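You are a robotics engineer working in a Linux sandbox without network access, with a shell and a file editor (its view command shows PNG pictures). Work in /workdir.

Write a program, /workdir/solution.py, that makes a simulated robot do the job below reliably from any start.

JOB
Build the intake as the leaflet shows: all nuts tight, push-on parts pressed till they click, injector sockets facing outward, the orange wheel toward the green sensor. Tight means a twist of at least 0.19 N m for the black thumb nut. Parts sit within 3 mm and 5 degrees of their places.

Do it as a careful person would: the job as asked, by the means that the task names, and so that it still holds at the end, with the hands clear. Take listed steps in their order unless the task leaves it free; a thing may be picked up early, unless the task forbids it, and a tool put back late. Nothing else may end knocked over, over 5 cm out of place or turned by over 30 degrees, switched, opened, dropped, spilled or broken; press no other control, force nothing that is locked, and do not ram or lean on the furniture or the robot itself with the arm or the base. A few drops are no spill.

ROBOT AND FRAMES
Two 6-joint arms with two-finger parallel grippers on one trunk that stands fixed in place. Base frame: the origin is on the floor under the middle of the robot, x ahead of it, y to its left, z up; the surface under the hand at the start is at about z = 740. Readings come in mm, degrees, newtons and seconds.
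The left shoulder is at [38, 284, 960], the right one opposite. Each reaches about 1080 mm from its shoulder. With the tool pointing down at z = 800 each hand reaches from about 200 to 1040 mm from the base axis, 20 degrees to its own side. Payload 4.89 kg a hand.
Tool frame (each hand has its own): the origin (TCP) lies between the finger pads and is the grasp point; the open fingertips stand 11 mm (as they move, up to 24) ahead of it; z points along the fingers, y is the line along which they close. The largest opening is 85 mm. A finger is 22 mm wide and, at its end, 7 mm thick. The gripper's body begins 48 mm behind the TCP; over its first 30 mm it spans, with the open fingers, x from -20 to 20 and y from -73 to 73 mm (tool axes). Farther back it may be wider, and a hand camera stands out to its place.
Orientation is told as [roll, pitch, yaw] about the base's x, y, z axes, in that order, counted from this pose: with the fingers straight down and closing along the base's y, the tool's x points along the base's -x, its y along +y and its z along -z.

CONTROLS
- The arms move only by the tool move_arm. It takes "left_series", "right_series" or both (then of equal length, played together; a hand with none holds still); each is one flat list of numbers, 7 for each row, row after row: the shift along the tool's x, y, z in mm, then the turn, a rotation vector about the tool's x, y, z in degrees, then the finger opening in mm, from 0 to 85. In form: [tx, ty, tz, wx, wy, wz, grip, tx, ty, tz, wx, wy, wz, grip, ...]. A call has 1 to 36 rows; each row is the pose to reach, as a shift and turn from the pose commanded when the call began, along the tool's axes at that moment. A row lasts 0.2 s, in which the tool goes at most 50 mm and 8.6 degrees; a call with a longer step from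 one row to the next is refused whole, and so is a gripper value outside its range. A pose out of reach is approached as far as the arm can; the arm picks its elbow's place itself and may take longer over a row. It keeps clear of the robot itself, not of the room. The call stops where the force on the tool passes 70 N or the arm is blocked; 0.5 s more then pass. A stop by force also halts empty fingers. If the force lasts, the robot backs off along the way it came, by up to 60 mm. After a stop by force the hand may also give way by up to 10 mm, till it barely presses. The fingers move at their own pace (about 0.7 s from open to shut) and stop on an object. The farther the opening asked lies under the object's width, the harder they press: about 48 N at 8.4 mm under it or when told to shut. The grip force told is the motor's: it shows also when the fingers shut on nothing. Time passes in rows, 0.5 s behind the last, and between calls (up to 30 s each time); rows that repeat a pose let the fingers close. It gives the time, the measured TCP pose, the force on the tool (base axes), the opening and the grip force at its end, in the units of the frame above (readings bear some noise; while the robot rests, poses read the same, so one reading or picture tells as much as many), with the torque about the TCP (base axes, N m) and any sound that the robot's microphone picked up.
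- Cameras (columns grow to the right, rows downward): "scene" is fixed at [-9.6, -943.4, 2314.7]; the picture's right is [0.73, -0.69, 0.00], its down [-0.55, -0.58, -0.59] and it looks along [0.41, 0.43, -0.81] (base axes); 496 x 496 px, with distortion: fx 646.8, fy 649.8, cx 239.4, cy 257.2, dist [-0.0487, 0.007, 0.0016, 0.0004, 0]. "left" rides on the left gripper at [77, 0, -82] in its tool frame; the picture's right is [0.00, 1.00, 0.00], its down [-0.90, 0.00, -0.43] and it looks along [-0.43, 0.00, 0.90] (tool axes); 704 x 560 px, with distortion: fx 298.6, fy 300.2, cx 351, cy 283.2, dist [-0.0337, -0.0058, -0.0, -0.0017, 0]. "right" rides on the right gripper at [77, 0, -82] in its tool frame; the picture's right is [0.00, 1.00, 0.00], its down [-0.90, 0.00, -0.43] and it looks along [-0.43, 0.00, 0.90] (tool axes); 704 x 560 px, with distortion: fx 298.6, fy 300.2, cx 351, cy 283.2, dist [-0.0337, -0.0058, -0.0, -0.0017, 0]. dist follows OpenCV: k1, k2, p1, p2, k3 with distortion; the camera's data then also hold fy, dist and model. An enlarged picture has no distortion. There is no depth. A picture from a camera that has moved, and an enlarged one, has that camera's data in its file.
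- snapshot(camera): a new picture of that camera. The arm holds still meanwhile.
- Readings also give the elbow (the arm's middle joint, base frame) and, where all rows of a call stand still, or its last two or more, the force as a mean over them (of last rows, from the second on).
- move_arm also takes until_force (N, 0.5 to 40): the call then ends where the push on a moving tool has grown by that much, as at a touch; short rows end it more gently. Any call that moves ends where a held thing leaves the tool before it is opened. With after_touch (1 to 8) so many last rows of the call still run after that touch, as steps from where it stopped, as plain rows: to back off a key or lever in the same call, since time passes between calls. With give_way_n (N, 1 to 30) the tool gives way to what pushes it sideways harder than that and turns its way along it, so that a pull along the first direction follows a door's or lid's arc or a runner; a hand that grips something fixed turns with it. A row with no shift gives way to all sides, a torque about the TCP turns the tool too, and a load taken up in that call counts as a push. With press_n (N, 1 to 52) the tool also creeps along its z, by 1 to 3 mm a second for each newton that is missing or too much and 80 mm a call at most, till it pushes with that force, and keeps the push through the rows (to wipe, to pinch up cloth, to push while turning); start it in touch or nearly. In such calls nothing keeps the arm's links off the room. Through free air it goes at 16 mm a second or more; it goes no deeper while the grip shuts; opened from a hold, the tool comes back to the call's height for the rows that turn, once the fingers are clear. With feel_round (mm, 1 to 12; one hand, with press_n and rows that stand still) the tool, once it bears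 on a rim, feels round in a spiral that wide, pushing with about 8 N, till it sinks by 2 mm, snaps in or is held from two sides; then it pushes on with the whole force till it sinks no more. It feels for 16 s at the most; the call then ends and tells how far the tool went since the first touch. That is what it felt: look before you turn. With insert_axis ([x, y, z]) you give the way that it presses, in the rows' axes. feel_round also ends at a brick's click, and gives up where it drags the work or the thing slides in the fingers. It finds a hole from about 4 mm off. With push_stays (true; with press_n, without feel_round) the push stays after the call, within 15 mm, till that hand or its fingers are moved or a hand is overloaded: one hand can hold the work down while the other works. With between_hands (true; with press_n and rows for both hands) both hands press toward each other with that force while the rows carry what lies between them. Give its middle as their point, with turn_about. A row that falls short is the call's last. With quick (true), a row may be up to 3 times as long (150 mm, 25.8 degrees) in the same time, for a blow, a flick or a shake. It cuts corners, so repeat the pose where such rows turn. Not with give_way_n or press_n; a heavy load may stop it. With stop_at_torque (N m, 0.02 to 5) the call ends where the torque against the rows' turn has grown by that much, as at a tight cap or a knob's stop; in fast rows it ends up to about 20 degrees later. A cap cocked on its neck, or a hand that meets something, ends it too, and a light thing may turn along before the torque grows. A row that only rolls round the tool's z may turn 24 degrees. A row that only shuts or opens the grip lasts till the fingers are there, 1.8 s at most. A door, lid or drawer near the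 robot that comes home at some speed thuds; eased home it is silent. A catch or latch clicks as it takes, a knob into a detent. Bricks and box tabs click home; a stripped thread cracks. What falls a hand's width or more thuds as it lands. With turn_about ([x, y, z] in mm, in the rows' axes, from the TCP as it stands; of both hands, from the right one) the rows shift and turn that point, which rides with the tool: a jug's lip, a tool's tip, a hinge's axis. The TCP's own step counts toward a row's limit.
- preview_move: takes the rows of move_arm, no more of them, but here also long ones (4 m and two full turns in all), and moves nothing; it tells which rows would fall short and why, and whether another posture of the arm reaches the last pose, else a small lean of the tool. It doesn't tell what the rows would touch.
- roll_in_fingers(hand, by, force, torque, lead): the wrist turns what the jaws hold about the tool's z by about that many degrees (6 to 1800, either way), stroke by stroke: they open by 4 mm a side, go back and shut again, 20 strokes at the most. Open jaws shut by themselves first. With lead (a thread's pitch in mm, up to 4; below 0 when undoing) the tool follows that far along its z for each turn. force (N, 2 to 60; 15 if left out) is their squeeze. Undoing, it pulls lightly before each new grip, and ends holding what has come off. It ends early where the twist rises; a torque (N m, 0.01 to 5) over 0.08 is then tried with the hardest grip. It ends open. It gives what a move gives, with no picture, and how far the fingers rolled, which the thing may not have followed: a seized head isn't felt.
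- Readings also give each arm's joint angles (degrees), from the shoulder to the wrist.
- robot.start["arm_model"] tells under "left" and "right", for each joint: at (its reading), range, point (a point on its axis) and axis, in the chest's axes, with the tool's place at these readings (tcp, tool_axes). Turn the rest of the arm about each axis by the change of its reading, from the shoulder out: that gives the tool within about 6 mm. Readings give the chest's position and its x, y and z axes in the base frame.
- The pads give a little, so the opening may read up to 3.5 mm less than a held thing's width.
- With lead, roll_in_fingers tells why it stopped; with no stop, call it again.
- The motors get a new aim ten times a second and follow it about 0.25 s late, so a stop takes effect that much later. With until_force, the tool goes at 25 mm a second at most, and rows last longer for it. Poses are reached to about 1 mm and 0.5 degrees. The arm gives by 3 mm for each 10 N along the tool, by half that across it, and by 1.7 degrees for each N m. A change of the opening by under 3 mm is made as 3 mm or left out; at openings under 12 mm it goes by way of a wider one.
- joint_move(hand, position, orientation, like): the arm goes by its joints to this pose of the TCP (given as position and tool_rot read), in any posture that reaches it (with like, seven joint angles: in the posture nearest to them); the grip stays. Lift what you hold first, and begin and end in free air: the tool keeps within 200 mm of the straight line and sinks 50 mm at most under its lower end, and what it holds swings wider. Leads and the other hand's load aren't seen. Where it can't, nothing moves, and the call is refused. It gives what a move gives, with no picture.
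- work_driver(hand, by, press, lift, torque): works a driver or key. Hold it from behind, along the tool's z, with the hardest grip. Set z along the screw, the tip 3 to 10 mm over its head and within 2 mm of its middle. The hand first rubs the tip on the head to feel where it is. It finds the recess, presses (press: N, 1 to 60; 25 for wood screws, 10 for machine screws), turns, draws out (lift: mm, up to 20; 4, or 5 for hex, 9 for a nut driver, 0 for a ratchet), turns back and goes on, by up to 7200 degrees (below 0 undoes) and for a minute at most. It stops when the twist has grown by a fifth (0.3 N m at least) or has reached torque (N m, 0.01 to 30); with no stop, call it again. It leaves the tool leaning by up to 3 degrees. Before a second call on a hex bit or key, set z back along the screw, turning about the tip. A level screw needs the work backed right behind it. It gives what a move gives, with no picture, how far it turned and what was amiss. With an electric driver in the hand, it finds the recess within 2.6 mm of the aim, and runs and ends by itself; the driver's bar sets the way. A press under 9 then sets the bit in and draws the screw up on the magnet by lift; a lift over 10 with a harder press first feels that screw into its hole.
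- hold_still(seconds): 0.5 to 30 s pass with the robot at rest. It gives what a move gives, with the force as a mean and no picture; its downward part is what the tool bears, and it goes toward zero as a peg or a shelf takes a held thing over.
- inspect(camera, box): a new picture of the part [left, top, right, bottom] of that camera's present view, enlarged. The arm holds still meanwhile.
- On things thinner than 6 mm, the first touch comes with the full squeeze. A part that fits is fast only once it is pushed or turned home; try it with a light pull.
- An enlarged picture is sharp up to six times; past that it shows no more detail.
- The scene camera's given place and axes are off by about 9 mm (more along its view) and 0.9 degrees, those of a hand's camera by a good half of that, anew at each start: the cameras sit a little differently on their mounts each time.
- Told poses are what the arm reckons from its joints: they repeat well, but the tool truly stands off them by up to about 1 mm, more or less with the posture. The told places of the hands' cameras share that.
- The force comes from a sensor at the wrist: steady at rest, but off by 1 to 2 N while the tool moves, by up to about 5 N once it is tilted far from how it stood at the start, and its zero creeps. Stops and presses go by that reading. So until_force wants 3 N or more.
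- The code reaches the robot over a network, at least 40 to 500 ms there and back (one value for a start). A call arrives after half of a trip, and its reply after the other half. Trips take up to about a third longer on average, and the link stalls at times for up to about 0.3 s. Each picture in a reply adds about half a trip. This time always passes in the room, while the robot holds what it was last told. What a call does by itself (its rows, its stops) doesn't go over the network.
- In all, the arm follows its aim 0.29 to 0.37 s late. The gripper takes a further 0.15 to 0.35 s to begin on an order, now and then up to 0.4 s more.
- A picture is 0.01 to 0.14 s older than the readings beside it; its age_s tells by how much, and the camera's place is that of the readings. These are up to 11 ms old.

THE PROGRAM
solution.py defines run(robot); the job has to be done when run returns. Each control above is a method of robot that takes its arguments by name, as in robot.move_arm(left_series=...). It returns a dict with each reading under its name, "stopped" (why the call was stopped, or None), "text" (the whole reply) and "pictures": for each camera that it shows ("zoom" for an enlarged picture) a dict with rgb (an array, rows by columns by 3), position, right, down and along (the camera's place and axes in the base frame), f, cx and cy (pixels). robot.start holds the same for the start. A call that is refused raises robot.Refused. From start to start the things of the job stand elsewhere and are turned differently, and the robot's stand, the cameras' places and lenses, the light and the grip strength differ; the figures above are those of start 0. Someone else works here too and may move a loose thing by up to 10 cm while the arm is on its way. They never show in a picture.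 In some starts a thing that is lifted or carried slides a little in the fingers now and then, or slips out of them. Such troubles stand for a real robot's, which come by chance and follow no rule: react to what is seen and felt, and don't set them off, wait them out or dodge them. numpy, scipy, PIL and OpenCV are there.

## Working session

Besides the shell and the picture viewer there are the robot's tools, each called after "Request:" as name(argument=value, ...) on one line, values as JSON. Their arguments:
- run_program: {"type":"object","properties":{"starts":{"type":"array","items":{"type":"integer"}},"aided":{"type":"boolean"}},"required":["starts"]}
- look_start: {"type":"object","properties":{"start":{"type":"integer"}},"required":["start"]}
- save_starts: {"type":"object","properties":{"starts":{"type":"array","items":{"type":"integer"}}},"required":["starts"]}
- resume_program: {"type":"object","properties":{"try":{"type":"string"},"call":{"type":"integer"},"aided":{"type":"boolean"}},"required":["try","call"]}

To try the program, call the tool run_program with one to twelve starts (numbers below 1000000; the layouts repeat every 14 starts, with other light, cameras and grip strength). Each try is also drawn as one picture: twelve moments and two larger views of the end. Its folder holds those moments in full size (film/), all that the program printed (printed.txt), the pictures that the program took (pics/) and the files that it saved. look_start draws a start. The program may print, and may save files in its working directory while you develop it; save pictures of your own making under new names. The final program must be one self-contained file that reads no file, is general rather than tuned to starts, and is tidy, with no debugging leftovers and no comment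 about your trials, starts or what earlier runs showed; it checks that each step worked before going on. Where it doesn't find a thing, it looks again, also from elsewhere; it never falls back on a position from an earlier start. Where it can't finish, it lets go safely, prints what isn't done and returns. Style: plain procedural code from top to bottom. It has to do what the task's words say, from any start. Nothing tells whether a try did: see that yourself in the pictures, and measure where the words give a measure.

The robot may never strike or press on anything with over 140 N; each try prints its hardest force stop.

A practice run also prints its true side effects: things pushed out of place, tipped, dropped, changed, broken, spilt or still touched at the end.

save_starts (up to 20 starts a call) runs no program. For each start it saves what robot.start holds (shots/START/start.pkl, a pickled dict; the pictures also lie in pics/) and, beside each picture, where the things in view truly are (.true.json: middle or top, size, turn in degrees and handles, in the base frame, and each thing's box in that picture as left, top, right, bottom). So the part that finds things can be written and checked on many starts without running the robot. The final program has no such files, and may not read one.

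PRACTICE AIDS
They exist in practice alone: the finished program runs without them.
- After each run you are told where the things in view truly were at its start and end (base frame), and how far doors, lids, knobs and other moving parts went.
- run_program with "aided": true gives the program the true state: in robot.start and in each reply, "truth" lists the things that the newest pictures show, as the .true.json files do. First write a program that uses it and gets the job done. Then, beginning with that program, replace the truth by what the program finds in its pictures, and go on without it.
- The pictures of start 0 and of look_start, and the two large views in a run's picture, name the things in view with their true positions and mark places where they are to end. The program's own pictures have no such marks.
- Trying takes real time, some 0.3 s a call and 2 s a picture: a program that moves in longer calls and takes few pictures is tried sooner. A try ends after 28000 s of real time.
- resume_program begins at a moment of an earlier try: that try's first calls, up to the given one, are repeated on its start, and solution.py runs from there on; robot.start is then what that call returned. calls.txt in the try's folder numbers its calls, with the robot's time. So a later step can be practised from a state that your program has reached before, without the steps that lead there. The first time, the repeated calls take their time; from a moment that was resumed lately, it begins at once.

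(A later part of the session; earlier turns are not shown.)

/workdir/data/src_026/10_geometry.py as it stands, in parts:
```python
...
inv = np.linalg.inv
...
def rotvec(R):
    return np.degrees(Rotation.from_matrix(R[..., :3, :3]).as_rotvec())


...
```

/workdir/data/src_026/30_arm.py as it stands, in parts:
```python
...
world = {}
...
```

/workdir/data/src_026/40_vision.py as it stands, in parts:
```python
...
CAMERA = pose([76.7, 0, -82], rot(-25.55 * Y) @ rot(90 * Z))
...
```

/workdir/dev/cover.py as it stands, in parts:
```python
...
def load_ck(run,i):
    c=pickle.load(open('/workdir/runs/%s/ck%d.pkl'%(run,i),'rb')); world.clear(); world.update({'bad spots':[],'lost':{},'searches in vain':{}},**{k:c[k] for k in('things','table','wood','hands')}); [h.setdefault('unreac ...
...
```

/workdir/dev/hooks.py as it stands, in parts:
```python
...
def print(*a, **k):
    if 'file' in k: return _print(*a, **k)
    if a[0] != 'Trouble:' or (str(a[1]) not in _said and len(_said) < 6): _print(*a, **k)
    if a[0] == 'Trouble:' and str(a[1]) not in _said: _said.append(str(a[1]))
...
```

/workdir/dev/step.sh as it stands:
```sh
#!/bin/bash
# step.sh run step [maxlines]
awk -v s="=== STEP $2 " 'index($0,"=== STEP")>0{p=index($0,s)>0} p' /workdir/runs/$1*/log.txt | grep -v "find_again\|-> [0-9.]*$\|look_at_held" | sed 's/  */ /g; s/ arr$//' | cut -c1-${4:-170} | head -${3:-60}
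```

```bash
cd /workdir && dev/step.sh 026_start60 16 40 250; grep -h "SLIP" runs/01[5-9]*/log.txt runs/02[0356]*/log.txt | grep -v "pick_up'\]" | sed 's/  */ /g' | cut -c1-210
```

```text
 555 1711.1 === STEP 16 restrictor cpu 154
 555 1711.1 route_for restrictor[ 540. -351. 764.]
 555 1711.1 -> leg[right w47 (6, 4, 0) last=False cost8.3]
 556 1715.0 examine restrictor[ 540. -351. 764.] leg[right w47 (6, 4, 0) last=False cost8.3]
 559 1718.8 search restrictor [559] 6 1.42(0.74)@539,-352,764/91 1.42(0.73)@539,-352,764/91 1.42(0.73)@539,-352,764/91 0.74(0.18)@531,-352,764/90 0.68(0.24)@548,-347,771/180
 559 1718.8 fit restrictor v [559] q0.74 [-0. -0. -0.] [-0. -0. 0.]
 559 1718.8 fit restrictor v [559] q0.74 [-0. 0. -0.] [-0. 0. -0.]
 559 1718.8 -> True
 559 1718.8 route_for restrictor[ 539. -352. 764.]
 559 1718.8 -> leg[right w47 (6, 4, 0) last=False cost8.7]
 559 1718.8 pick_up restrictor[ 539. -352. 764.] leg[right w47 (6, 4, 0) last=False cost8.7]
 561 1723.2 fit restrictor v [561] q0.71 [-0.3 -0.1 -0. ] [-0. 0. 0.]
 561 1723.2 grasp right restrictor[ 539. -352. 764.] [ 563.8 -347.3 771.8]l39 47
 563 1728.2 grip 0 -> 46.9 force 45.6
 564 1729.9 put_down right [ 510. -190. 740.]l180 6
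 565 1735.6 REPLY move_arm {'stopped': 'stopped in row 24 (right hand): the held thing left the tool; the commanded pose is now the measured one'}
 565 1735.6 SLIP right at [ 501.9 -192.4 863.8] rel base [-256.5 -172.4 124.1] pick ('restrictor', [564.0, -347.0, 772.0], 1723.2) w 35.3 0.4 None ['put_down']
 565 1735.6 TROUBLE the restrictor slipped out
 565 1735.6 lose restrictor[ 510. -190. 839.]
 566 1738.1 REPLY move_arm {'heard': 'thud, thud'}
 566 1738.1 === STEP 16 restrictor cpu 157
 566 1738.1 look_for restrictor
 570 1746.7 search restrictor [568, 570] 5 0.45(0.12)@1142,-332,764/92 0.39(0.13)@1153,-339,764/92 -0.28(0.27)@944,-207,771/180 -0.40(0.24)@956,-196,764/91 -0.42(0.27)@932,-197,764/91
 570 1746.7 search restrictor [568, 570] 0 
 570 1746.7 search_perched restrictor[ 510. -190. 839.] (dict,dict) n21 130
 570 1746.7 search restrictor [568, 570] 13 0.71(0.44)@636,-56,881/50 0.63(0.41)@615,-77,887/20 0.63(0.37)@623,-73,882/107 0.59(0.31)@600,-83,887/91 0.51(0.34)@616,-60,890/42
 570 1746.7 check_doubtful restrictor n6
 570 1746.7 examine restrictor[636. -56. 881.]
 573 1757.2 search restrictor [573] 0 
 573 1757.2 search restrictor [572] 0 
 576 1762.8 search restrictor [573, 576] 0 
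 576 1762.8 search restrictor [575] 0 
 576 1762.8 search_perched restrictor[636. -56. 881.] (dict,dict) n21 25
 576 1762.8 search restrictor [573, 576] 13 0.23(0.27)@661,-22,768/179 0.19(0.23)@661,-10,776/151 0.15(0.19)@658,-22,790/24 0.11(0.22)@661,-57,761/145 0.10(0.22)@661,-6,788/133
 576 1762.8 -> False
 576 1762.8 examine restrictor[615. -77. 887.]
 579 1775.6 search restrictor [579] 0 
 579 1775.6 search restrictor [578] 0 
 582 1781.6 search restrictor [579, 582] 0 
 582 1781.6 search restrictor [581] 0 
 954 2434.5 SLIP left at [706. -67.2 823.9] rel base [-202.2 103. 83.6] pick ('green sensor', [671.0, -224.0, 765.0], 2424.6) w 0.0 41.9 thud ['put_down']
 969 2471.0 SLIP right at [756.8 -1.2 849.3] rel base [-151.4 169. 109. ] pick ('green sensor', [757.0, -1.0, 766.0], 2463.1) w 0.0 42.4 None ['put_down']
 983 2509.7 SLIP left at [690.6 135.5 796.9] rel base [-217.6 305.7 56.6] pick ('green sensor', [724.0, -20.0, 765.0], 2498.7) w 0.0 47.4 None ['put_down']
 395 1138.5 SLIP right at [ 750.6 -265.2 866.3] rel base [ -55.4 -194.8 126.1] pick ('silver trumpet', [711.0, -309.0, 785.0], 1130.0) w 26.5 1.7 None ['insert', 'line_up']
 574 1790.1 SLIP right at [ 563.6 -222.4 810.3] rel base [-242.4 -152. 70.1] pick ('green sensor', [539.0, -299.0, 767.0], 1781.2) w 0.0 51.3 None ['put_down']
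 465 1443.5 SLIP right at [ 511.5 -250. 792. ] rel base [-248. -129.6 51.7] pick ('grey sensor', [511.0, -250.0, 767.0], 1437.9) w 0.0 35.6 None []
 502 1500.5 SLIP right at [ 598.4 -510.8 838.9] rel base [-161.1 -390.4 98.6] pick ('green sensor', [598.0, -511.0, 765.0], 1493.1) w 0.0 46.7 None ['put_down']
 200 436.1 SLIP left at [708.1 233.2 800.3] rel base [-150. 253.6 60.2] pick ('rail', [708.0, 233.0, 775.0], 430.4) w 0.0 39.2 None []
 384 1054.8 SLIP left at [823.8 333. 820. ] rel base [-34.3 353.4 79.9] pick ('nut', [786.0, 427.0, 768.0], 1047.2) w 0.0 42.5 None ['insert', 'line_up']
 394 1073.3 SLIP left at [887.9 293.9 821.3] rel base [ 29.8 314.3 81.2] pick ('nut', [899.0, 374.0, 768.0], 1065.5) w 0.0 42.3 None ['insert', 'line_up']
 616 1667.2 SLIP right at [ 740.3 -246.1 795.8] rel base [-117.8 -225.7 55.7] pick ('restrictor', [740.0, -246.0, 771.0], 1661.3) w 35.2 0.0 None []
 137 358.9 SLIP left at [632.3 340. 820.9] rel base [-23. 309.8 80.8] pick ('injector', [571.0, 450.0, 768.0], 350.0) w 0.0 40.7 None ['hand_over']
 630 1805.4 SLIP right at [ 656.6 -211.1 792.8] rel base [-201.3 -241.2 52.8] pick ('throttle', [656.0, -211.0, 769.0], 1799.6) w 38.7 12.5 None []
 672 1995.0 SLIP right at [ 795.9 -171.8 835.1] rel base [-11.8 -1.8 95.1] pick ('blue trumpet', [796.0, -171.0, 834.0], 1989.4) w 0.0 43.2 None ['pick_up', 'grasp']
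 557 1497.6 SLIP left at [702.8 34.8 876.7] rel base [-104.5 104.9 137.7] pick ('nut', [627.0, 264.0, 768.0], 1486.4) w 0.0 35.7 None ['insert', 'line_up']
1406 4048.8 SLIP right at [806. -69.9 961.3] rel base [ -1.8 0.5 222. ] pick ('throttle', [711.0, -566.0, 768.0], 3982.6) w 29.6 0.0 None ['press_on_top', 'press']
 655 1865.9 SLIP right at [759.3 -21.2 960.8] rel base [ 2.2 -1. 221.1] pick ('throttle', [607.0, -549.0, 769.0], 1807.2) w 31.2 0.3 None ['press_on_top', 'press']
 168 379.2 SLIP left at [598.9 469.2 832.2] rel base [-58.6 439.2 92.2] pick ('injector', [732.0, 142.0, 764.0], 367.7) w 16.1 1.2 None ['put_down']
 184 413.2 SLIP left at [647.9 413.2 867.5] rel base [ -9.6 383.2 127.5] pick ('injector', [648.0, 415.0, 769.0], 405.3) w 0.0 40.9 thud ['hand_over']
 355 1068.0 SLIP right at [ 528.7 -345. 858.7] rel base [-128.6 -375. 119.4] pick ('blue trumpet', [485.0, -375.0, 802.0], 1060.1) w 14.3 2.0 None ['insert', 'line_up']
 424 1445.7 SLIP right at [ 747.2 -343.3 879.1] rel base [ -10.1 -272.8 140.2] pick ('blue trumpet', [719.0, -411.0, 802.0], 1436.2) w 23.2 1.8 None ['insert', 'line_up']
 214 566.7 SLIP left at [991.5 127.7 810.8] rel base [ 84.7 297.8 72. ] pick ('injector', [1010.0, -18.0, 770.0], 555.9) w 0.0 45.8 None ['put_down']
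 736 2230.2 SLIP left at [863.3 9. 847.3] rel base [-43. 180.1 108.7] pick ('nut', [712.0, 66.0, 768.0], 2219.8) w 0.0 47.1 None ['insert', 'line_up']
 99 252.7 SLIP right at [668.8 -15.1 854.4] rel base [-90.5 5.3 114.4] pick ('injector', [598.0, -103.0, 922.0], 232.9) w 0.0 37.3 None ['insert', 'line_up']
 565 1735.6 SLIP right at [ 501.9 -192.4 863.8] rel base [-256.5 -172.4 124.1] pick ('restrictor', [564.0, -347.0, 772.0], 1723.2) w 35.3 0.4 None ['put_down']
 673 1930.2 SLIP right at [ 855.7 -168.3 961.5] rel base [ -1.6 1.8 221.8] pick ('throttle', [934.0, -408.0, 769.0], 1872.2) w 30.7 0.1 None ['press_on_top', 'press']
 129 334.4 SLIP left at [766.7 140.7 817.1] rel base [-40.4 211. 77. ] pick ('injector', [865.0, 136.0, 767.0], 324.7) w 0.0 40.0 None ['hand_over']
```

View /workdir/runs/026_start60/film.png

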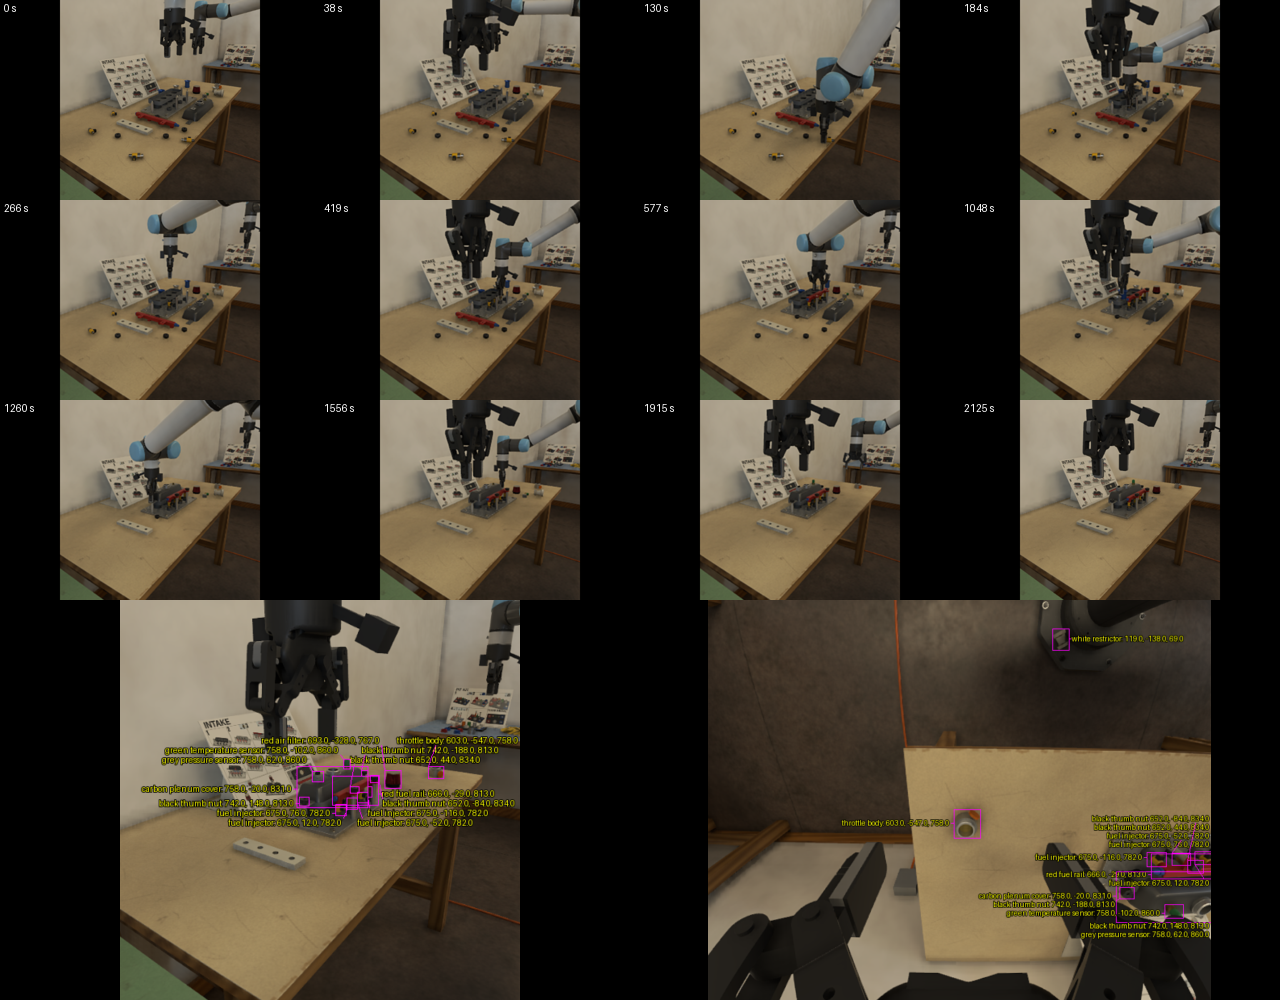

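```bash
cd /workdir && dev/step.sh 026_start54 2 200 200 | grep -v " fit " | head -42; echo ......; dev/step.sh 026_start54 4 200 200 | head -90 | cut -c1-190
```

```text
 129 338.4 === STEP 2 injector cpu 141
 129 338.4 route_for injector[539. 171. 749.]
 129 338.4 -> leg[right w17 (6, 4, 0) last=False cost10.1]
 129 338.4 route_for injector[539. 175. 749.]
 130 346.5 examine injector[539. 171. 749.] leg[right w17 (6, 4, 0) last=False cost10.1]
 133 351.8 search injector [133] 1 0.70(0.69)@539,175,748/90
 133 351.8 -> True
 133 351.8 route_for injector[539. 175. 748.]
 133 351.8 TROUBLE the injector cannot be taken from where it lies
 133 351.8 === STEP 2 injector cpu 149
 133 351.8 route_for injector[539. 175. 748.]
 133 351.8 route_for injector[539. 175. 749.]
 133 351.8 examine injector[539. 175. 749.] None
 138 371.8 search injector [138] 1 0.52(0.52)@539,175,749/95
 141 377.8 search injector [138, 141] 1 0.42(0.39)@539,175,749/93
 141 377.8 search injector [140] 1 0.33(0.39)@538,175,749/88
 141 377.8 search_perched injector[539. 175. 749.] (dict,dict) n21 25
 141 377.8 search injector [138, 141] 13 0.67(0.44)@518,121,783/40 0.65(0.41)@517,121,783/39 0.64(0.42)@516,124,786/35 0.58(0.41)@538,175,748/87 0.36(0.31)@505,150,803/11
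 144 389.6 search injector [144] 0 
 144 389.6 search injector [143] 0 
 147 395.4 search injector [144, 147] 0 
 147 395.4 search injector [146] 0 
 147 395.4 search_perched injector[518. 121. 783.] (dict,dict) n21 25
 147 395.4 search injector [144, 147] 13 0.64(0.42)@537,174,750/88 0.30(0.39)@544,174,756/79 0.21(0.39)@524,48,783/131 0.10(0.19)@508,73,786/135 0.10(0.20)@504,79,795/158
 150 408.4 search injector [150] 0 
 150 408.4 search injector [149] 0 
 153 414.3 search injector [150, 153] 0 
 153 414.3 search injector [152] 0 
 153 414.3 search_perched injector[537. 174. 750.] (dict,dict) n21 25
 153 414.3 search injector [150, 153] 13 0.58(0.43)@539,176,748/93 0.35(0.31)@555,236,753/59 0.30(0.38)@524,124,786/37 0.26(0.21)@507,141,790/112 0.23(0.31)@524,134,779/118
 153 414.3 -> False
 153 414.3 lose injector[539. 176. 748.]
 153 414.3 TROUBLE the injector is not where it seemed to be
 153 414.3 === STEP 2 injector cpu 175
 153 414.3 look_for injector
 157 431.6 search injector [155, 157] 3 0.62(0.44)@662,416,752/74 0.59(0.42)@664,415,750/97 0.50(0.37)@657,417,755/55
 157 431.6 route_for injector[539. 175. 748.]
 157 431.6 -> leg[left w17 (6, 4, 0) last=True H cost3.5]
 157 431.6 route_for injector[662. 416. 752.]
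 157 431.6 -> leg[left w17 (6, 4, 0) last=True H cost4.5]
 158 435.9 examine injector[662. 416. 752.] leg[left w17 (6, 4, 0) last=True H cost4.5]
 161 439.1 search injector [161] 5 1.17(0.54)@666,422,748/90 1.10(0.46)@666,422,749/95 0.98(0.47)@666,423,750/82 0.68(0.30)@662,430,749/95 0.47(0.24)@662,419,754/67
......
 236 600.5 === STEP 4 rail cpu 186
 236 600.5 route_for rail[744. 143. 754.]
 236 600.5 -> leg[left w19 (4, 2.5, 1) last=True cost5.0]
 236 600.5 examine rail[744. 143. 754.] leg[left w19 (4, 2.5, 1) last=True cost5.0]
 240 611.4 search rail [240, 239] 7 1.20(0.45)@748,145,754/0 1.11(0.46)@744,145,754/0 0.93(0.39)@731,144,754/180 0.91(0.30)@746,154,767/91 0.90(0.29)@748,154,750/33
 240 611.4 search rail [239] 11 1.08(0.49)@744,145,754/0 1.08(0.49)@744,145,754/0 0.94(0.46)@732,144,754/180 0.92(0.42)@731,172,754/0 0.84(0.31)@748,154,751/31
 242 618.9 search nut [242] 10 0.66(0.32)@861,83,752/90 0.65(0.36)@870,73,748/180 0.49(0.15)@848,79,752/90 0.43(0.16)@850,76,752/90 0.37(0.00)@848,84,748/0
 242 618.9 lose nut[821. -16. 748.]
 243 618.9 search rail [239, 243, 242] 8 1.00(0.32)@747,146,754/0 0.99(0.32)@746,146,754/0 0.88(0.31)@747,148,748/35 0.81(0.22)@749,146,754/180 0.78(0.23)@749,174,754/180
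 243 618.9 search rail [242] 12 1.12(0.55)@735,168,749/36 1.11(0.53)@717,166,749/36 0.88(0.37)@746,144,754/0 0.86(0.36)@746,144,754/0 0.86(0.35)@729,168,767/93
 243 618.9 search_perched rail[748. 145. 754.] n4 n20 25
 243 618.9 search rail [239, 243, 242] 9 1.14(0.52)@747,146,751/2 1.11(0.49)@747,146,750/3 1.06(0.45)@747,146,752/0 0.79(0.34)@737,144,762/177 0.27(0.38)@754,118,1001/76
 246 636.2 search rail [242, 246, 245] 10 0.97(0.29)@744,145,754/0 0.97(0.28)@746,145,754/0 0.88(0.26)@748,148,748/34 0.79(0.24)@749,162,764/89 0.72(0.20)@741,145,754/180
 246 636.2 search rail [245] 8 0.99(0.33)@744,143,754/0 0.94(0.36)@745,146,751/32 0.93(0.33)@745,182,754/180 0.91(0.34)@748,160,768/87 0.87(0.31)@728,152,754/180
 246 636.2 search_perched rail[747. 146. 751.] n6 n20 25
 246 636.2 search rail [242, 246, 245] 13 0.91(0.39)@747,145,752/2 0.91(0.39)@747,145,752/2 0.80(0.37)@749,156,769/87 0.73(0.33)@745,174,761/179 0.72(0.32)@729,144,762/179
 246 636.2 fit rail v [240, 239, 243, 242, 246, 245] q0.28 [-0.1 -0.3 -0. ] [-0. -0. 0.]
 246 636.2 fit rail v [240, 239, 243, 242, 246, 245] q0.29 [-0. -0. -0.] [-0. -0. 0.]
 246 636.2 -> True
 246 636.2 route_for rail[744. 145. 754.]
 246 636.2 -> leg[left w19 (6, 4, 0) last=True cost4.7]
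 246 636.2 pick_up rail[744. 145. 754.] leg[left w19 (6, 4, 0) last=True cost4.7]
 249 659.8 fit rail v [249] q0.35 [ 2.2 0.6 -0. ] [-0. -0. -0.3]
 249 659.8 TROUBLE the rail is no longer at its place
 249 659.8 === STEP 4 rail cpu 217
 249 659.8 look_for nut
 254 677.6 search nut [252, 254] 5 1.17(0.43)@822,-17,748/180 0.88(0.38)@824,-24,752/91 0.87(0.68)@817,-95,752/89 0.87(0.32)@822,-18,752/91 0.69(0.56)@807,-75,752/91
 254 677.6 route_for rail[744. 145. 754.]
 254 677.6 -> leg[left w19 (6, 4, 0) last=True cost4.7]
 254 677.6 examine rail[744. 145. 754.] leg[left w19 (6, 4, 0) last=True cost4.7]
 258 689.5 search rail [258, 257] 7 1.23(0.46)@748,145,754/0 1.23(0.46)@748,145,754/0 1.11(0.40)@740,145,754/180 0.93(0.32)@747,154,765/91 0.87(0.25)@747,154,750/33
 258 689.5 search rail [257] 10 1.21(0.48)@748,145,754/0 1.21(0.48)@748,145,754/0 0.98(0.48)@732,144,754/180 0.90(0.43)@729,172,754/0 0.85(0.36)@750,154,764/91
 260 696.7 search nut [260] 10 0.70(0.34)@859,82,752/91 0.52(0.32)@862,72,752/91 0.51(0.22)@874,75,748/180 0.44(0.10)@847,81,752/90 0.42(0.11)@844,80,752/90
 260 696.7 lose nut[822. -17. 748.]
 261 696.7 search rail [257, 261, 260] 9 1.00(0.34)@746,146,754/0 0.98(0.33)@746,146,754/0 0.72(0.22)@732,144,754/180 0.71(0.25)@748,154,753/34 0.71(0.25)@727,173,754/0
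 261 696.7 search rail [260] 11 1.04(0.56)@725,167,749/37 1.02(0.57)@736,167,750/37 0.91(0.38)@746,144,754/0 0.90(0.38)@746,144,754/0 0.90(0.41)@747,184,754/180
 261 696.7 search_perched rail[748. 145. 754.] n4 n20 25
 261 696.7 search rail [257, 261, 260] 13 1.08(0.46)@747,145,752/1 1.07(0.51)@748,145,747/3 0.81(0.39)@731,144,762/179 0.69(0.35)@743,174,761/180 0.49(0.38)@668,148,937/88
 264 717.3 search rail [260, 264, 263] 7 1.02(0.34)@746,146,754/0 0.82(0.20)@747,151,749/35 0.80(0.19)@745,160,764/91 0.73(0.27)@737,167,750/37 0.72(0.21)@741,145,754/180
 264 717.3 search rail [263] 11 1.02(0.40)@744,150,753/34 0.98(0.36)@744,158,766/87 0.98(0.32)@746,146,754/0 0.93(0.37)@727,166,766/92 0.87(0.37)@723,149,754/180
 264 717.3 search_perched rail[747. 145. 752.] n6 n20 25
 264 717.3 search rail [260, 264, 263] 13 0.94(0.39)@745,146,752/2 0.92(0.39)@746,146,752/0 0.86(0.36)@745,146,752/3 0.70(0.30)@731,144,764/177 0.69(0.34)@730,164,770/92
 264 717.3 fit rail v [258, 257, 261, 260, 264, 263] q0.32 [-1.1 -0.2 -0. ] [ 0. 0. -0.]
 264 717.3 fit rail v [258, 257, 261, 260, 264, 263] q0.33 [ 1.2 0.1 -0. ] [ 0. 0. -0.]
 264 717.3 -> True
 264 717.3 route_for rail[746. 145. 754.]
 264 717.3 -> leg[left w19 (6, 4, 0) last=True cost4.0]
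 264 717.3 pick_up rail[746. 145. 754.] leg[left w19 (6, 4, 0) last=True cost4.0]
 266 738.0 fit rail v [266] q0.32 [ 0.6 0. -0. ] [-0. -0. -0.2]
 266 738.0 TROUBLE the rail is no longer at its place
 266 738.0 === STEP 4 rail cpu 252
 266 738.0 look_for nut
 271 755.6 search nut [269, 271] 5 1.29(0.60)@817,-87,752/90 1.19(0.47)@822,-16,748/180 1.01(0.35)@818,-22,752/91 0.77(0.35)@809,-79,752/90 0.58(0.24)@826,-13,752/90
 271 755.6 route_for rail[746. 145. 754.]
 271 755.6 -> leg[left w19 (6, 4, 0) last=True cost4.0]
 271 755.6 examine rail[746. 145. 754.] leg[left w19 (6, 4, 0) last=True cost4.0]
 275 767.6 search rail [275, 274] 6 1.20(0.45)@748,145,754/0 1.20(0.45)@748,145,754/0 0.99(0.39)@731,144,754/180 0.92(0.30)@747,154,751/33 0.83(0.32)@750,154,764/91
 275 767.6 search rail [274] 11 1.19(0.47)@748,145,754/0 1.13(0.45)@747,145,754/0 0.96(0.46)@731,144,754/180 0.93(0.42)@730,172,754/0 0.88(0.30)@747,154,751/32
 278 774.4 search rail [274, 278, 277] 8 1.01(0.32)@747,146,754/0 1.01(0.33)@747,146,754/0 0.79(0.22)@750,146,754/180 0.76(0.23)@747,154,765/91 0.76(0.24)@749,174,754/180
 278 774.4 search rail [277] 11 0.94(0.52)@722,163,753/36 0.93(0.43)@749,185,754/180 0.91(0.33)@747,156,754/180 0.88(0.36)@747,144,754/0 0.87(0.31)@747,145,754/0
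 278 774.4 search_perched rail[748. 145. 754.] n4 n21 25
 278 774.4 search rail [274, 278, 277] 12 1.06(0.46)@747,146,751/3 1.02(0.44)@747,145,752/2 1.01(0.44)@747,145,752/2 0.85(0.40)@731,144,762/178 0.54(0.26)@727,163,771/88
 281 791.1 search rail [277, 281, 280] 7 0.99(0.30)@744,145,754/0 0.87(0.24)@748,147,748/34 0.78(0.23)@727,172,754/0 0.74(0.21)@741,161,764/90 0.72(0.20)@738,145,754/180
 281 791.1 search rail [280] 11 1.02(0.34)@748,160,764/87 1.00(0.35)@746,181,754/180 0.94(0.29)@744,145,751/37 0.90(0.27)@744,145,754/0 0.87(0.37)@724,167,765/94
 281 791.1 search_perched rail[747. 146. 751.] n6 n21 25
 281 791.1 search rail [277, 281, 280] 12 0.94(0.38)@747,146,752/1 0.91(0.39)@747,145,752/1 0.90(0.37)@747,146,751/3 0.66(0.32)@728,163,770/93 0.45(0.24)@731,143,765/147
 285 813.8 search rail [285, 284] 6 1.34(0.53)@743,147,754/0 0.97(0.37)@747,157,764/93 0.89(0.27)@749,155,748/35 0.85(0.32)@741,174,754/180 0.82(0.34)@734,165,764/88
 289 823.6 search rail [289, 288] 6 1.12(0.40)@745,147,754/0 1.11(0.41)@745,147,754/0 1.03(0.38)@734,146,754/180 1.00(0.42)@748,156,765/88 0.93(0.42)@746,165,765/92
 289 823.6 search rail [288] 6 1.04(0.40)@745,147,754/0 1.02(0.40)@745,147,754/0 1.01(0.39)@734,146,754/180 0.99(0.42)@746,156,766/88 0.92(0.41)@744,165,765/92
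 292 830.0 search rail [288, 292, 291] 6 1.03(0.36)@745,147,754/0 1.00(0.35)@745,147,754/0 0.81(0.33)@744,165,765/92 0.78(0.29)@749,156,764/89 0.76(0.29)@734,146,754/180
 292 830.0 search rail [291] 11 0.90(0.39)@746,146,754/0 0.90(0.39)@746,146,754/0 0.89(0.36)@745,150,754/180 0.83(0.37)@733,166,766/91 0.79(0.36)@749,159,764/89
 292 830.0 search_perched rail[745. 147. 754.] n4 n21 25
 292 830.0 search rail [288, 292, 291] 13 1.19(0.51)@747,148,748/4 1.18(0.49)@747,148,748/4 1.17(0.49)@747,148,748/4 0.78(0.34)@732,146,758/176 0.74(0.38)@745,176,760/175
 292 830.0 fit rail v [289, 288, 292, 291] q0.46 [-0.1 -0.1 0.1] [-0.4 -0.4 -0.1]
 292 830.0 fit rail v [289, 288, 292, 291] q0.46 [-0. -0. 0.] [-0. -0.1 -0. ]
 292 830.0 fit rail v [289, 288, 292, 291] q0.46 [-0. -0. 0.] [-0. -0. -0.]
 292 830.0 -> True
 292 830.0 route_for rail[747. 148. 748.]
 292 830.0 -> leg[left w20 (6, 4, 0) last=False cost5.5]
 292 830.0 pick_up rail[747. 148. 748.] leg[left w20 (6, 4, 0) last=False cost5.5]
 295 853.8 fit rail v [295] q0.65 [ 0.1 -1.2 0. ] [-0. 0. 0.1]
 295 853.8 grasp left rail[747. 147. 748.] [752.8 161.3 767.8]l0 20.30
 297 859.3 grip 0 -> 20.0 force 43.3
 298 861.3 put_down left [633.9 409.1 740. ]l180 6
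 301 865.6 fit rail v [301] q0.37 [ 1.4 -0. -0.6] [ 0.1 1.4 -1.8]
 301 865.6 fit rail v [301] q0.52 [ 2.8 -0.1 0.3] [-0.3 6.2 -1.7]
 305 874.9 TROUBLE the table was not felt where it should be
 305 874.9 lay_aside left
 305 874.9 put_down left [605.5 201. 740. ]l180 5
 308 878.7 fit rail v [308] q0.60 [-0.1 0.2 -0.6] [ 0.1 -1.1 -0.4]
```

```bash
cd /workdir && grep -n "injector" runs/026_start54/log.txt | head -14 | cut -c1-260; sed -n 76,167p src/40_vision.py; python dev/sv.py 026_start54 239 240 249 295
```

```text
15:  34   86.6   search injector [29, 32, 34] 8 0.75(0.39)@539,171,749/93 0.61(0.36)@540,181,749/95 0.61(0.36)@540,181,749/94 0.50(0.28)@469,143,748/88 0.49(0.26)@468,150,753/112
22:  34   86.6   search injector [29, 32, 34] 5 0.56(0.27)@468,149,750/99 0.52(0.32)@537,291,754/112 0.49(0.27)@469,143,748/89 0.46(0.30)@460,138,754/67 0.46(0.29)@538,290,750/82
24:  34   86.6   search injector [29, 32, 34] 2 0.56(0.33)@539,289,750/95 0.52(0.32)@537,291,754/112
25:  34   86.6   check_doubtful injector ((0.56,0.33,[553.2 267.2 753.1]l85),(0.52,0.32,[554.2 273.3 763.7]l68))
26:  34   86.6    examine injector[539. 289. 750.]
27:  38  125.5     search injector [38] 4 1.13(0.51)@540,295,748/90 1.11(0.49)@541,294,750/97 1.10(0.48)@541,294,750/97 1.01(0.41)@540,294,750/84
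28:  38  125.5     fit injector v [38] q0.52 [-0.  -0.1 -0. ] [-1.2  1.5  0.1]
29:  38  125.5     fit injector v [38] q0.52 [-0. -0. -0.] [-0.3  0.4  0. ]
31:  38  125.5    examine injector[537. 291. 754.]
32:  41  129.2     search injector [41] 0 
33:  41  129.2     search injector [40] 0 
34:  44  135.0     search injector [41, 44] 0 
35:  44  135.0     search injector [43] 0 
36:  44  135.0     search_perched injector[537. 291. 754.] (dict,dict) n21 25


def unexplained(view, known):
    """The shades of a view without the things that are known."""
    image = shades(view).copy()
    for thing in known:
        blot_out(view, image, model(thing['kind'])['solids'], thing['pose'], 1)
    return image


def discounted(view, known):
    """The shades of a view, marked where they are those of a known thing at its place."""
    image, seen = shades(view).copy(), shades(view)
    for colour, agreement in zip(SHADES, AGREEMENT):
        covered = np.zeros_like(image)
        for thing in known:
            blot_out(view, covered, [p for p in model(thing['kind'])['solids'] if p['colour'] == colour], thing['pose'], 1)
        marked = (covered == UNSEEN) & (agreement[seen] > 0.3)
        image[marked] = seen[marked] + UNSEEN + 1
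    return image


def colour_scores(kind, poses, views, images):
    """For each pose, how well the thing's colours and the bare table around it match: -1 to 1."""
    m = model(kind)
    centres = (poses @ np.r_[m['centre'], 1])[:, :3]
    sums = np.zeros((4, len(poses)))
    for view, image in zip(views, images):
        shown = np.flatnonzero(inside(view, project(view, centres), -40))
        for i in np.array_split(shown, 1 + len(shown) // 1000):
            way = view['camera'][:3, 3] - centres[i]
            near = np.minimum(1.5, 350 / norm(way, axis=1)) ** 2
            way = np.einsum('nij,ni->nj', poses[i, :3, :3], unit(way))
            shade = lookup(view, image, apply(poses[i], m['spots']))
            facing = np.maximum(way @ m['normals'].T, 0)
            weight = facing * (shade != UNSEEN) * (near / facing.sum(1))[:, None]
            sums[:2, i] += (weight * AGREEMENT[m['colours'], shade]).sum(1), weight.sum(1)
            shade = lookup(view, image, apply(poses[i], m['halo']))
            weight = (abs(way @ m['outward'].T) < 0.3) * (shade != UNSEEN) * near[:, None] / 21
            sums[2:, i] += (weight * BARE[shade]).sum(1), weight.sum(1)
    seen = sums[1] / (sums[1] + 0.2)
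    return seen * (0.7 * sums[0] / (sums[1] + 1e-6) + 0.3 * sums[2] / (sums[3] + 0.1))


def same_pose(kind, A, B, mm, degrees):
    centre = np.r_[model(kind)['centre'], 1]
    turned = angle(A[..., :3, 2], B[..., :3, 2])
    if kind not in ROUND:
        spun = angle(A[..., :3, 0], B[..., :3, 0])
        turned = np.maximum(turned, np.minimum(spun, 180 - spun) if kind in ('grey sensor', 'holder') else spun)
    return (norm((A - B) @ centre, axis=-1) < mm) & (turned < degrees)


def places_on_table(step):
    (x0, y0), (x1, y1) = world['table']
    return np.stack(np.meshgrid(np.arange(x0, x1, step), np.arange(y0, y1, step), TABLE), -1).reshape(-1, 3)


def colour_search(kind, views, images, allowed, rests, count, per_place):
    """The best-matching different poses of a thing at rest on the table, with their scores."""
    m = model(kind)
    step = 2.5 + m['radius'] / 20
    main = list(SHADES).index('yellow') if kind == 'injector' else np.bincount(m['colours']).argmax()
    places = places_on_table(step)
    places = places[allowed(places)]
    probes = places + apply(rests[0], m['centre'])
    votes, voters = np.zeros((2, len(places)))
    for view, image in zip(views, images):
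        mask = cv2.morphologyEx((AGREEMENT[main][image] > 0.3).astype(np.uint8), cv2.MORPH_OPEN, np.ones((3, 3)))
        width = int(view['f'] / 350 * (4 + (25 if 'trumpet' in kind else m['radius'] / 5)))
        seen = lookup(view, image, probes) != UNSEEN
        votes += seen * lookup(view, cv2.dilate(mask, np.ones((width, width))), probes)
        voters += seen
    places = places[(votes > 0.5 * voters) | (voters < (kind == 'leaflet'))]
    symmetric = [kind in ROUND and abs(rest[2, 2]) > 0.99 for rest in rests]
    turned = np.concatenate([pairs(spins(360 if s else 12 if step > 5 else 20), r) for r, s in zip(rests, symmetric)])
    poses = pairs(pose(places), turned[turned[:, 0, 0] > 0.85] if kind == 'leaflet' else turned)
    scores = colour_scores(kind, poses, views, images)
    found, random = [], np.random.default_rng(0)
    while len(poses) and len(found) < count:
        T = poses[scores.argmax()]
        crowded = sum(same_pose(kind, earlier, T, m['radius'], 181) for _, earlier in found) + 1 >= per_place
        kept = ~same_pose(kind, poses, T, *((m['radius'], 181) if crowded else (2.5 * step, 45)))
        poses, scores = poses[kept], scores[kept]
        for scale in (1, 0.6, 0.3):
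            jitter = np.r_[[[0, 0, 0]], random.uniform(-scale, scale, (60, 3))]
            centre = apply(T, m['centre'])
            tried = pose(centre + jitter * [step, step, 0], rot(12 * jitter[:, 2:] * Z)) @ pose(-centre) @ T
            tried_scores = colour_scores(kind, tried, views, images)
            T = tried[tried_scores.argmax()]
        found.append((tried_scores.max(), T))
    return found
```

View /workdir/v/a.png

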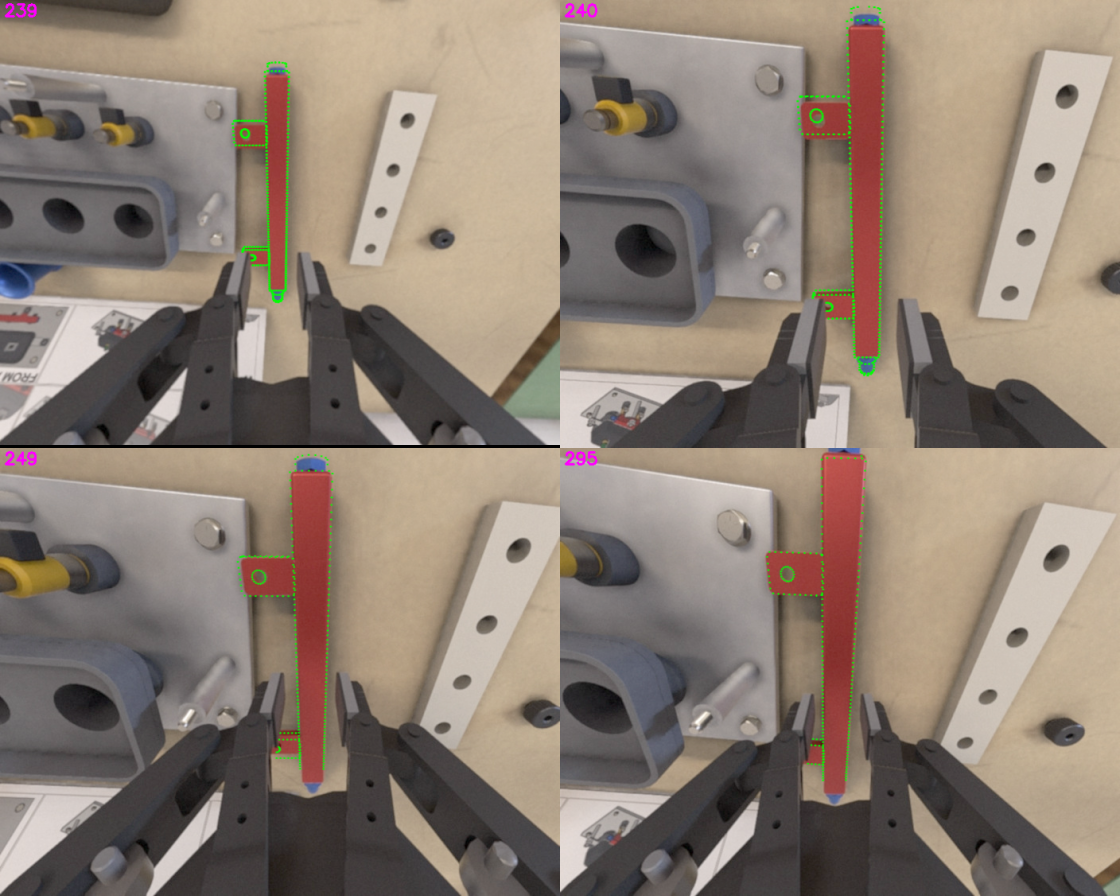

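```bash
cd /workdir && for r in runs/026_start*; do echo $r; head -8 $r/log.txt | grep -v survey | grep "fit pads\|calib" | awk '{$1="";$2="";printf "%s |", $0}' | cut -c1-330; echo; done; python - <<'P'
exec(open('/workdir/dev/cover.py').read().split("if __name__")[0])
for r in sorted(glob.glob('runs/02[36]_start*')):
    load_ck(r[5:],0); print(r[5:],*[('%s %s %s'%(h['name'][0],(inv(CAMERA)@h['mount'])[:3,3].round(1),rotvec(inv(CAMERA)@h['mount']).round(2))) for h in world['hands']])
P
python dev/sv.py 026_start54 2 4 6 8
```

```text
runs/026_start54
  calibrate left |  fit pads v [2] q0.82 [ 4.1 -2.4 -10.6] [-0.3 -0. -0. ] |  fit pads v [4] q0.82 [ 0.5 0.1 -0.5] [-0.1 -0.1 0. ] |  calibrate right |  fit pads v [6] q0.83 [-5.6 2.2 7.6] [ 0.2 -0. 0.1] |  fit pads v [8] q0.84 [ 0.3 -0. -0.2] [ 0.1 -0.1 -0. ] |

runs/026_start55
  calibrate left |  fit pads v [2] q0.85 [-2.9 -1.1 -2.2] [ 0.1 0. -0. ] |  fit pads v [4] q0.87 [-0.1 -0. 0.4] [ 0.1 -0.1 -0. ] |  calibrate right |  fit pads v [6] q0.83 [ 4. -4. -8.6] [-0. -0. -0.1] |  fit pads v [8] q0.84 [ 0.5 0. -0.5] [ 0. -0.1 -0. ] |

runs/026_start56
  calibrate left |  fit pads v [2] q0.85 [ 4.4 -2.1 -8.3] [-0.1 0. -0. ] |  fit pads v [4] q0.84 [-0.1 0. 0.4] [-0. -0.1 0. ] |  calibrate right |  fit pads v [6] q0.82 [-4.5 -1.6 -4.9] [-0.1 -0. -0.1] |  fit pads v [8] q0.82 [ 0.6 0.1 -0.7] [-0. -0.1 -0. ] |

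runs/026_start57
  calibrate left |  fit pads v [2] q0.82 [-1.1 -0.6 6.6] [-0. -0. -0.] |  fit pads v [4] q0.82 [-0.1 0. 0.3] [-0. -0.1 -0. ] |  calibrate right |  fit pads v [6] q0.84 [-0.1 7.1 1.3] [-0.2 -0. 0.2] |  fit pads v [8] q0.84 [-0.1 0. 0.3] [-0.1 -0.1 0.2] |

runs/026_start58
  calibrate left |  fit pads v [2] q0.81 [-6.4 0.9 3.5] [-0.2 0. 0.2] |  fit pads v [4] q0.82 [-0.1 0. 0.3] [-0.2 -0.1 0.3] |  calibrate right |  fit pads v [6] q0.84 [ -2.9 6.5 -10.1] [0.2 0.1 0.1] |  fit pads v [8] q0.83 [ 0.3 -0. 0. ] [ 0.1 -0.1 -0.1] |

runs/026_start59
  calibrate left |  fit pads v [2] q0.85 [-0.9 1.5 -9. ] [ 0. 0. -0.1] |  fit pads v [4] q0.84 [ 0.2 0. -0.1] [ 0.1 -0.1 -0.1] |  calibrate right |  fit pads v [6] q0.83 [-2.1 5.9 5.9] [-0.3 -0. 0.1] |  fit pads v [8] q0.84 [ 0.2 0.1 -0.1] [-0.1 -0.1 0.1] |

runs/026_start60
  calibrate left |  fit pads v [2] q0.84 [ 5.2 -2.7 1.7] [-0. -0. 0.1] |  fit pads v [4] q0.86 [-0.3 0. 0.5] [-0. -0.1 0.1] |  calibrate right |  fit pads v [6] q0.82 [-2.7 2.7 3. ] [ 0.2 -0. -0. ] |  fit pads v [8] q0.81 [-0.5 -0. 0.8] [ 0.1 -0.1 -0.1] |

runs/026_start61
  calibrate left |  fit pads v [2] q0.82 [1.1 1.8 0.3] [-0. -0. 0.2] |  fit pads v [4] q0.85 [ 0.3 0. -0.3] [-0.1 -0.1 0.2] |  calibrate right |  fit pads v [6] q0.80 [ 2.3 -2.5 -11.5] [-0.1 -0. 0.1] |  fit pads v [8] q0.81 [ 0.4 -0. -0.4] [-0.1 -0.1 0.1] |

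runs/026_start62
  calibrate left |  fit pads v [2] q0.85 [-6.4 1.1 6.8] [-0. 0. -0.1] |  fit pads v [4] q0.83 [-0.1 0. 0.3] [ 0. -0.1 -0.1] |  calibrate right |  fit pads v [6] q0.81 [-5. -3.7 0.9] [-0.3 0. 0. ] |  fit pads v [8] q0.86 [0.2 0.1 0. ] [-0.1 -0.1 0.1] |

runs/026_start63
  calibrate left |  fit pads v [2] q0.82 [ 2.3 1. -4.7] [ 0.2 -0. 0.1] |  fit pads v [4] q0.83 [ 0.1 -0. 0. ] [ 0. -0.1 0.1] |  calibrate right |  fit pads v [6] q0.82 [ 4.7 2.6 -4.6] [ 0. -0. -0.1] |  fit pads v [8] q0.84 [0. 0. 0.2] [ 0. -0.1 -0.1] |

023_start42 l [ 1.5  0.7 -0.9] [0.14 0.09 0.12] r [-1.6  4.1  6. ] [-0.   -0.05 -0.02]
023_start43 l [-2.8  5.7  9.7] [ 0.1   0.01 -0.29] r [ 5.8 -2.8  5.3] [ 0.05  0.11 -0.31]
023_start44 l [-3.9 -3.4 -6.4] [0.19 0.19 0.11] r [ 6.   3.8 -3.1] [0.07 0.19 0.05]
023_start46 l [ 0.9 -2.4  4.3] [ 0.15  0.13 -0.16] r [ -3.   -2.5 -10. ] [ 0.07 -0.2   0.3 ]
023_start48 l [ 1.1 -2.5 -7.9] [ 0.07 -0.4  -0.25] r [2.1 1.  8. ] [ 0.09  0.   -0.45]
023_start49 l [ 2.1  1.2 -7.8] [ 0.08 -0.06  0.12] r [ 6.1  1.5 -0. ] [0.04 0.29 0.39]
023_start50 l [-2.7 -1.   1.6] [0.07 0.25 0.6 ] r [-4.8 -2.1 -0.8] [ 0.11 -0.17  0.47]
023_start51 l [-1.2 -3.5 -4.9] [ 0.07 -0.05 -0.1 ] r [ 2.3  5.1 -3. ] [ 0.01 -0.16 -0.17]
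023_start52 l [  1.8  -0.7 -10.4] [ 0.07  0.01 -0.05] r [-1.1 -3.  13.6] [ 0.14  0.04 -0.05]
023_start53 l [-0.3  4.2 -6.1] [ 0.03  0.02 -0.3 ] r [-1.   3.4  7.7] [ 0.06 -0.1   0.09]
026_start54 l [  2.2   0.7 -12. ] [0.13 0.37 0.15] r [-2.2  1.6  8.9] [ 0.09 -0.27 -0.07]
026_start55 l [ 1.1  3.4 -0.3] [ 0.03 -0.1  -0.1 ] r [  4.   -0.1 -10.2] [ 0.15  0.05 -0.1 ]
026_start56 l [ 2.  -0.5 -9. ] [0.06 0.13 0.05] r [ 1.5  5.9 -3.3] [ 0.12  0.2  -0.05]
026_start57 l [ 0.6 -1.9  6.7] [ 0.12  0.06 -0.01] r [-7.1 -0.6  1.5] [0.09 0.11 0.43]
026_start58 l [-0.9  4.2  6.3] [0.08 0.12 0.58] r [-6.4  6.7 -7.9] [ 0.01 -0.3  -0.14]
026_start59 l [-1.5  4.6 -7.9] [ 0.05 -0.03 -0.18] r [-6.  -0.9  6.1] [0.11 0.3  0.32]
026_start60 l [ 2.7 -5.4 -0.1] [ 0.11 -0.01  0.13] r [-2.6  1.3  4.8] [ 0.1  -0.28 -0.23]
026_start61 l [-1.8 -1.4 -0.6] [ 0.15 -0.05  0.34] r [  2.4   2.8 -11.9] [0.12 0.11 0.32]
026_start62 l [-1.1  2.8  9.2] [ 0.06  0.05 -0.15] r [3.6 4.  2.9] [0.08 0.36 0.32]
026_start63 l [-0.9 -0.1 -5.3] [ 0.1  -0.31  0.1 ] r [-2.7 -2.4 -6. ] [ 0.11 -0.01 -0.12]
```

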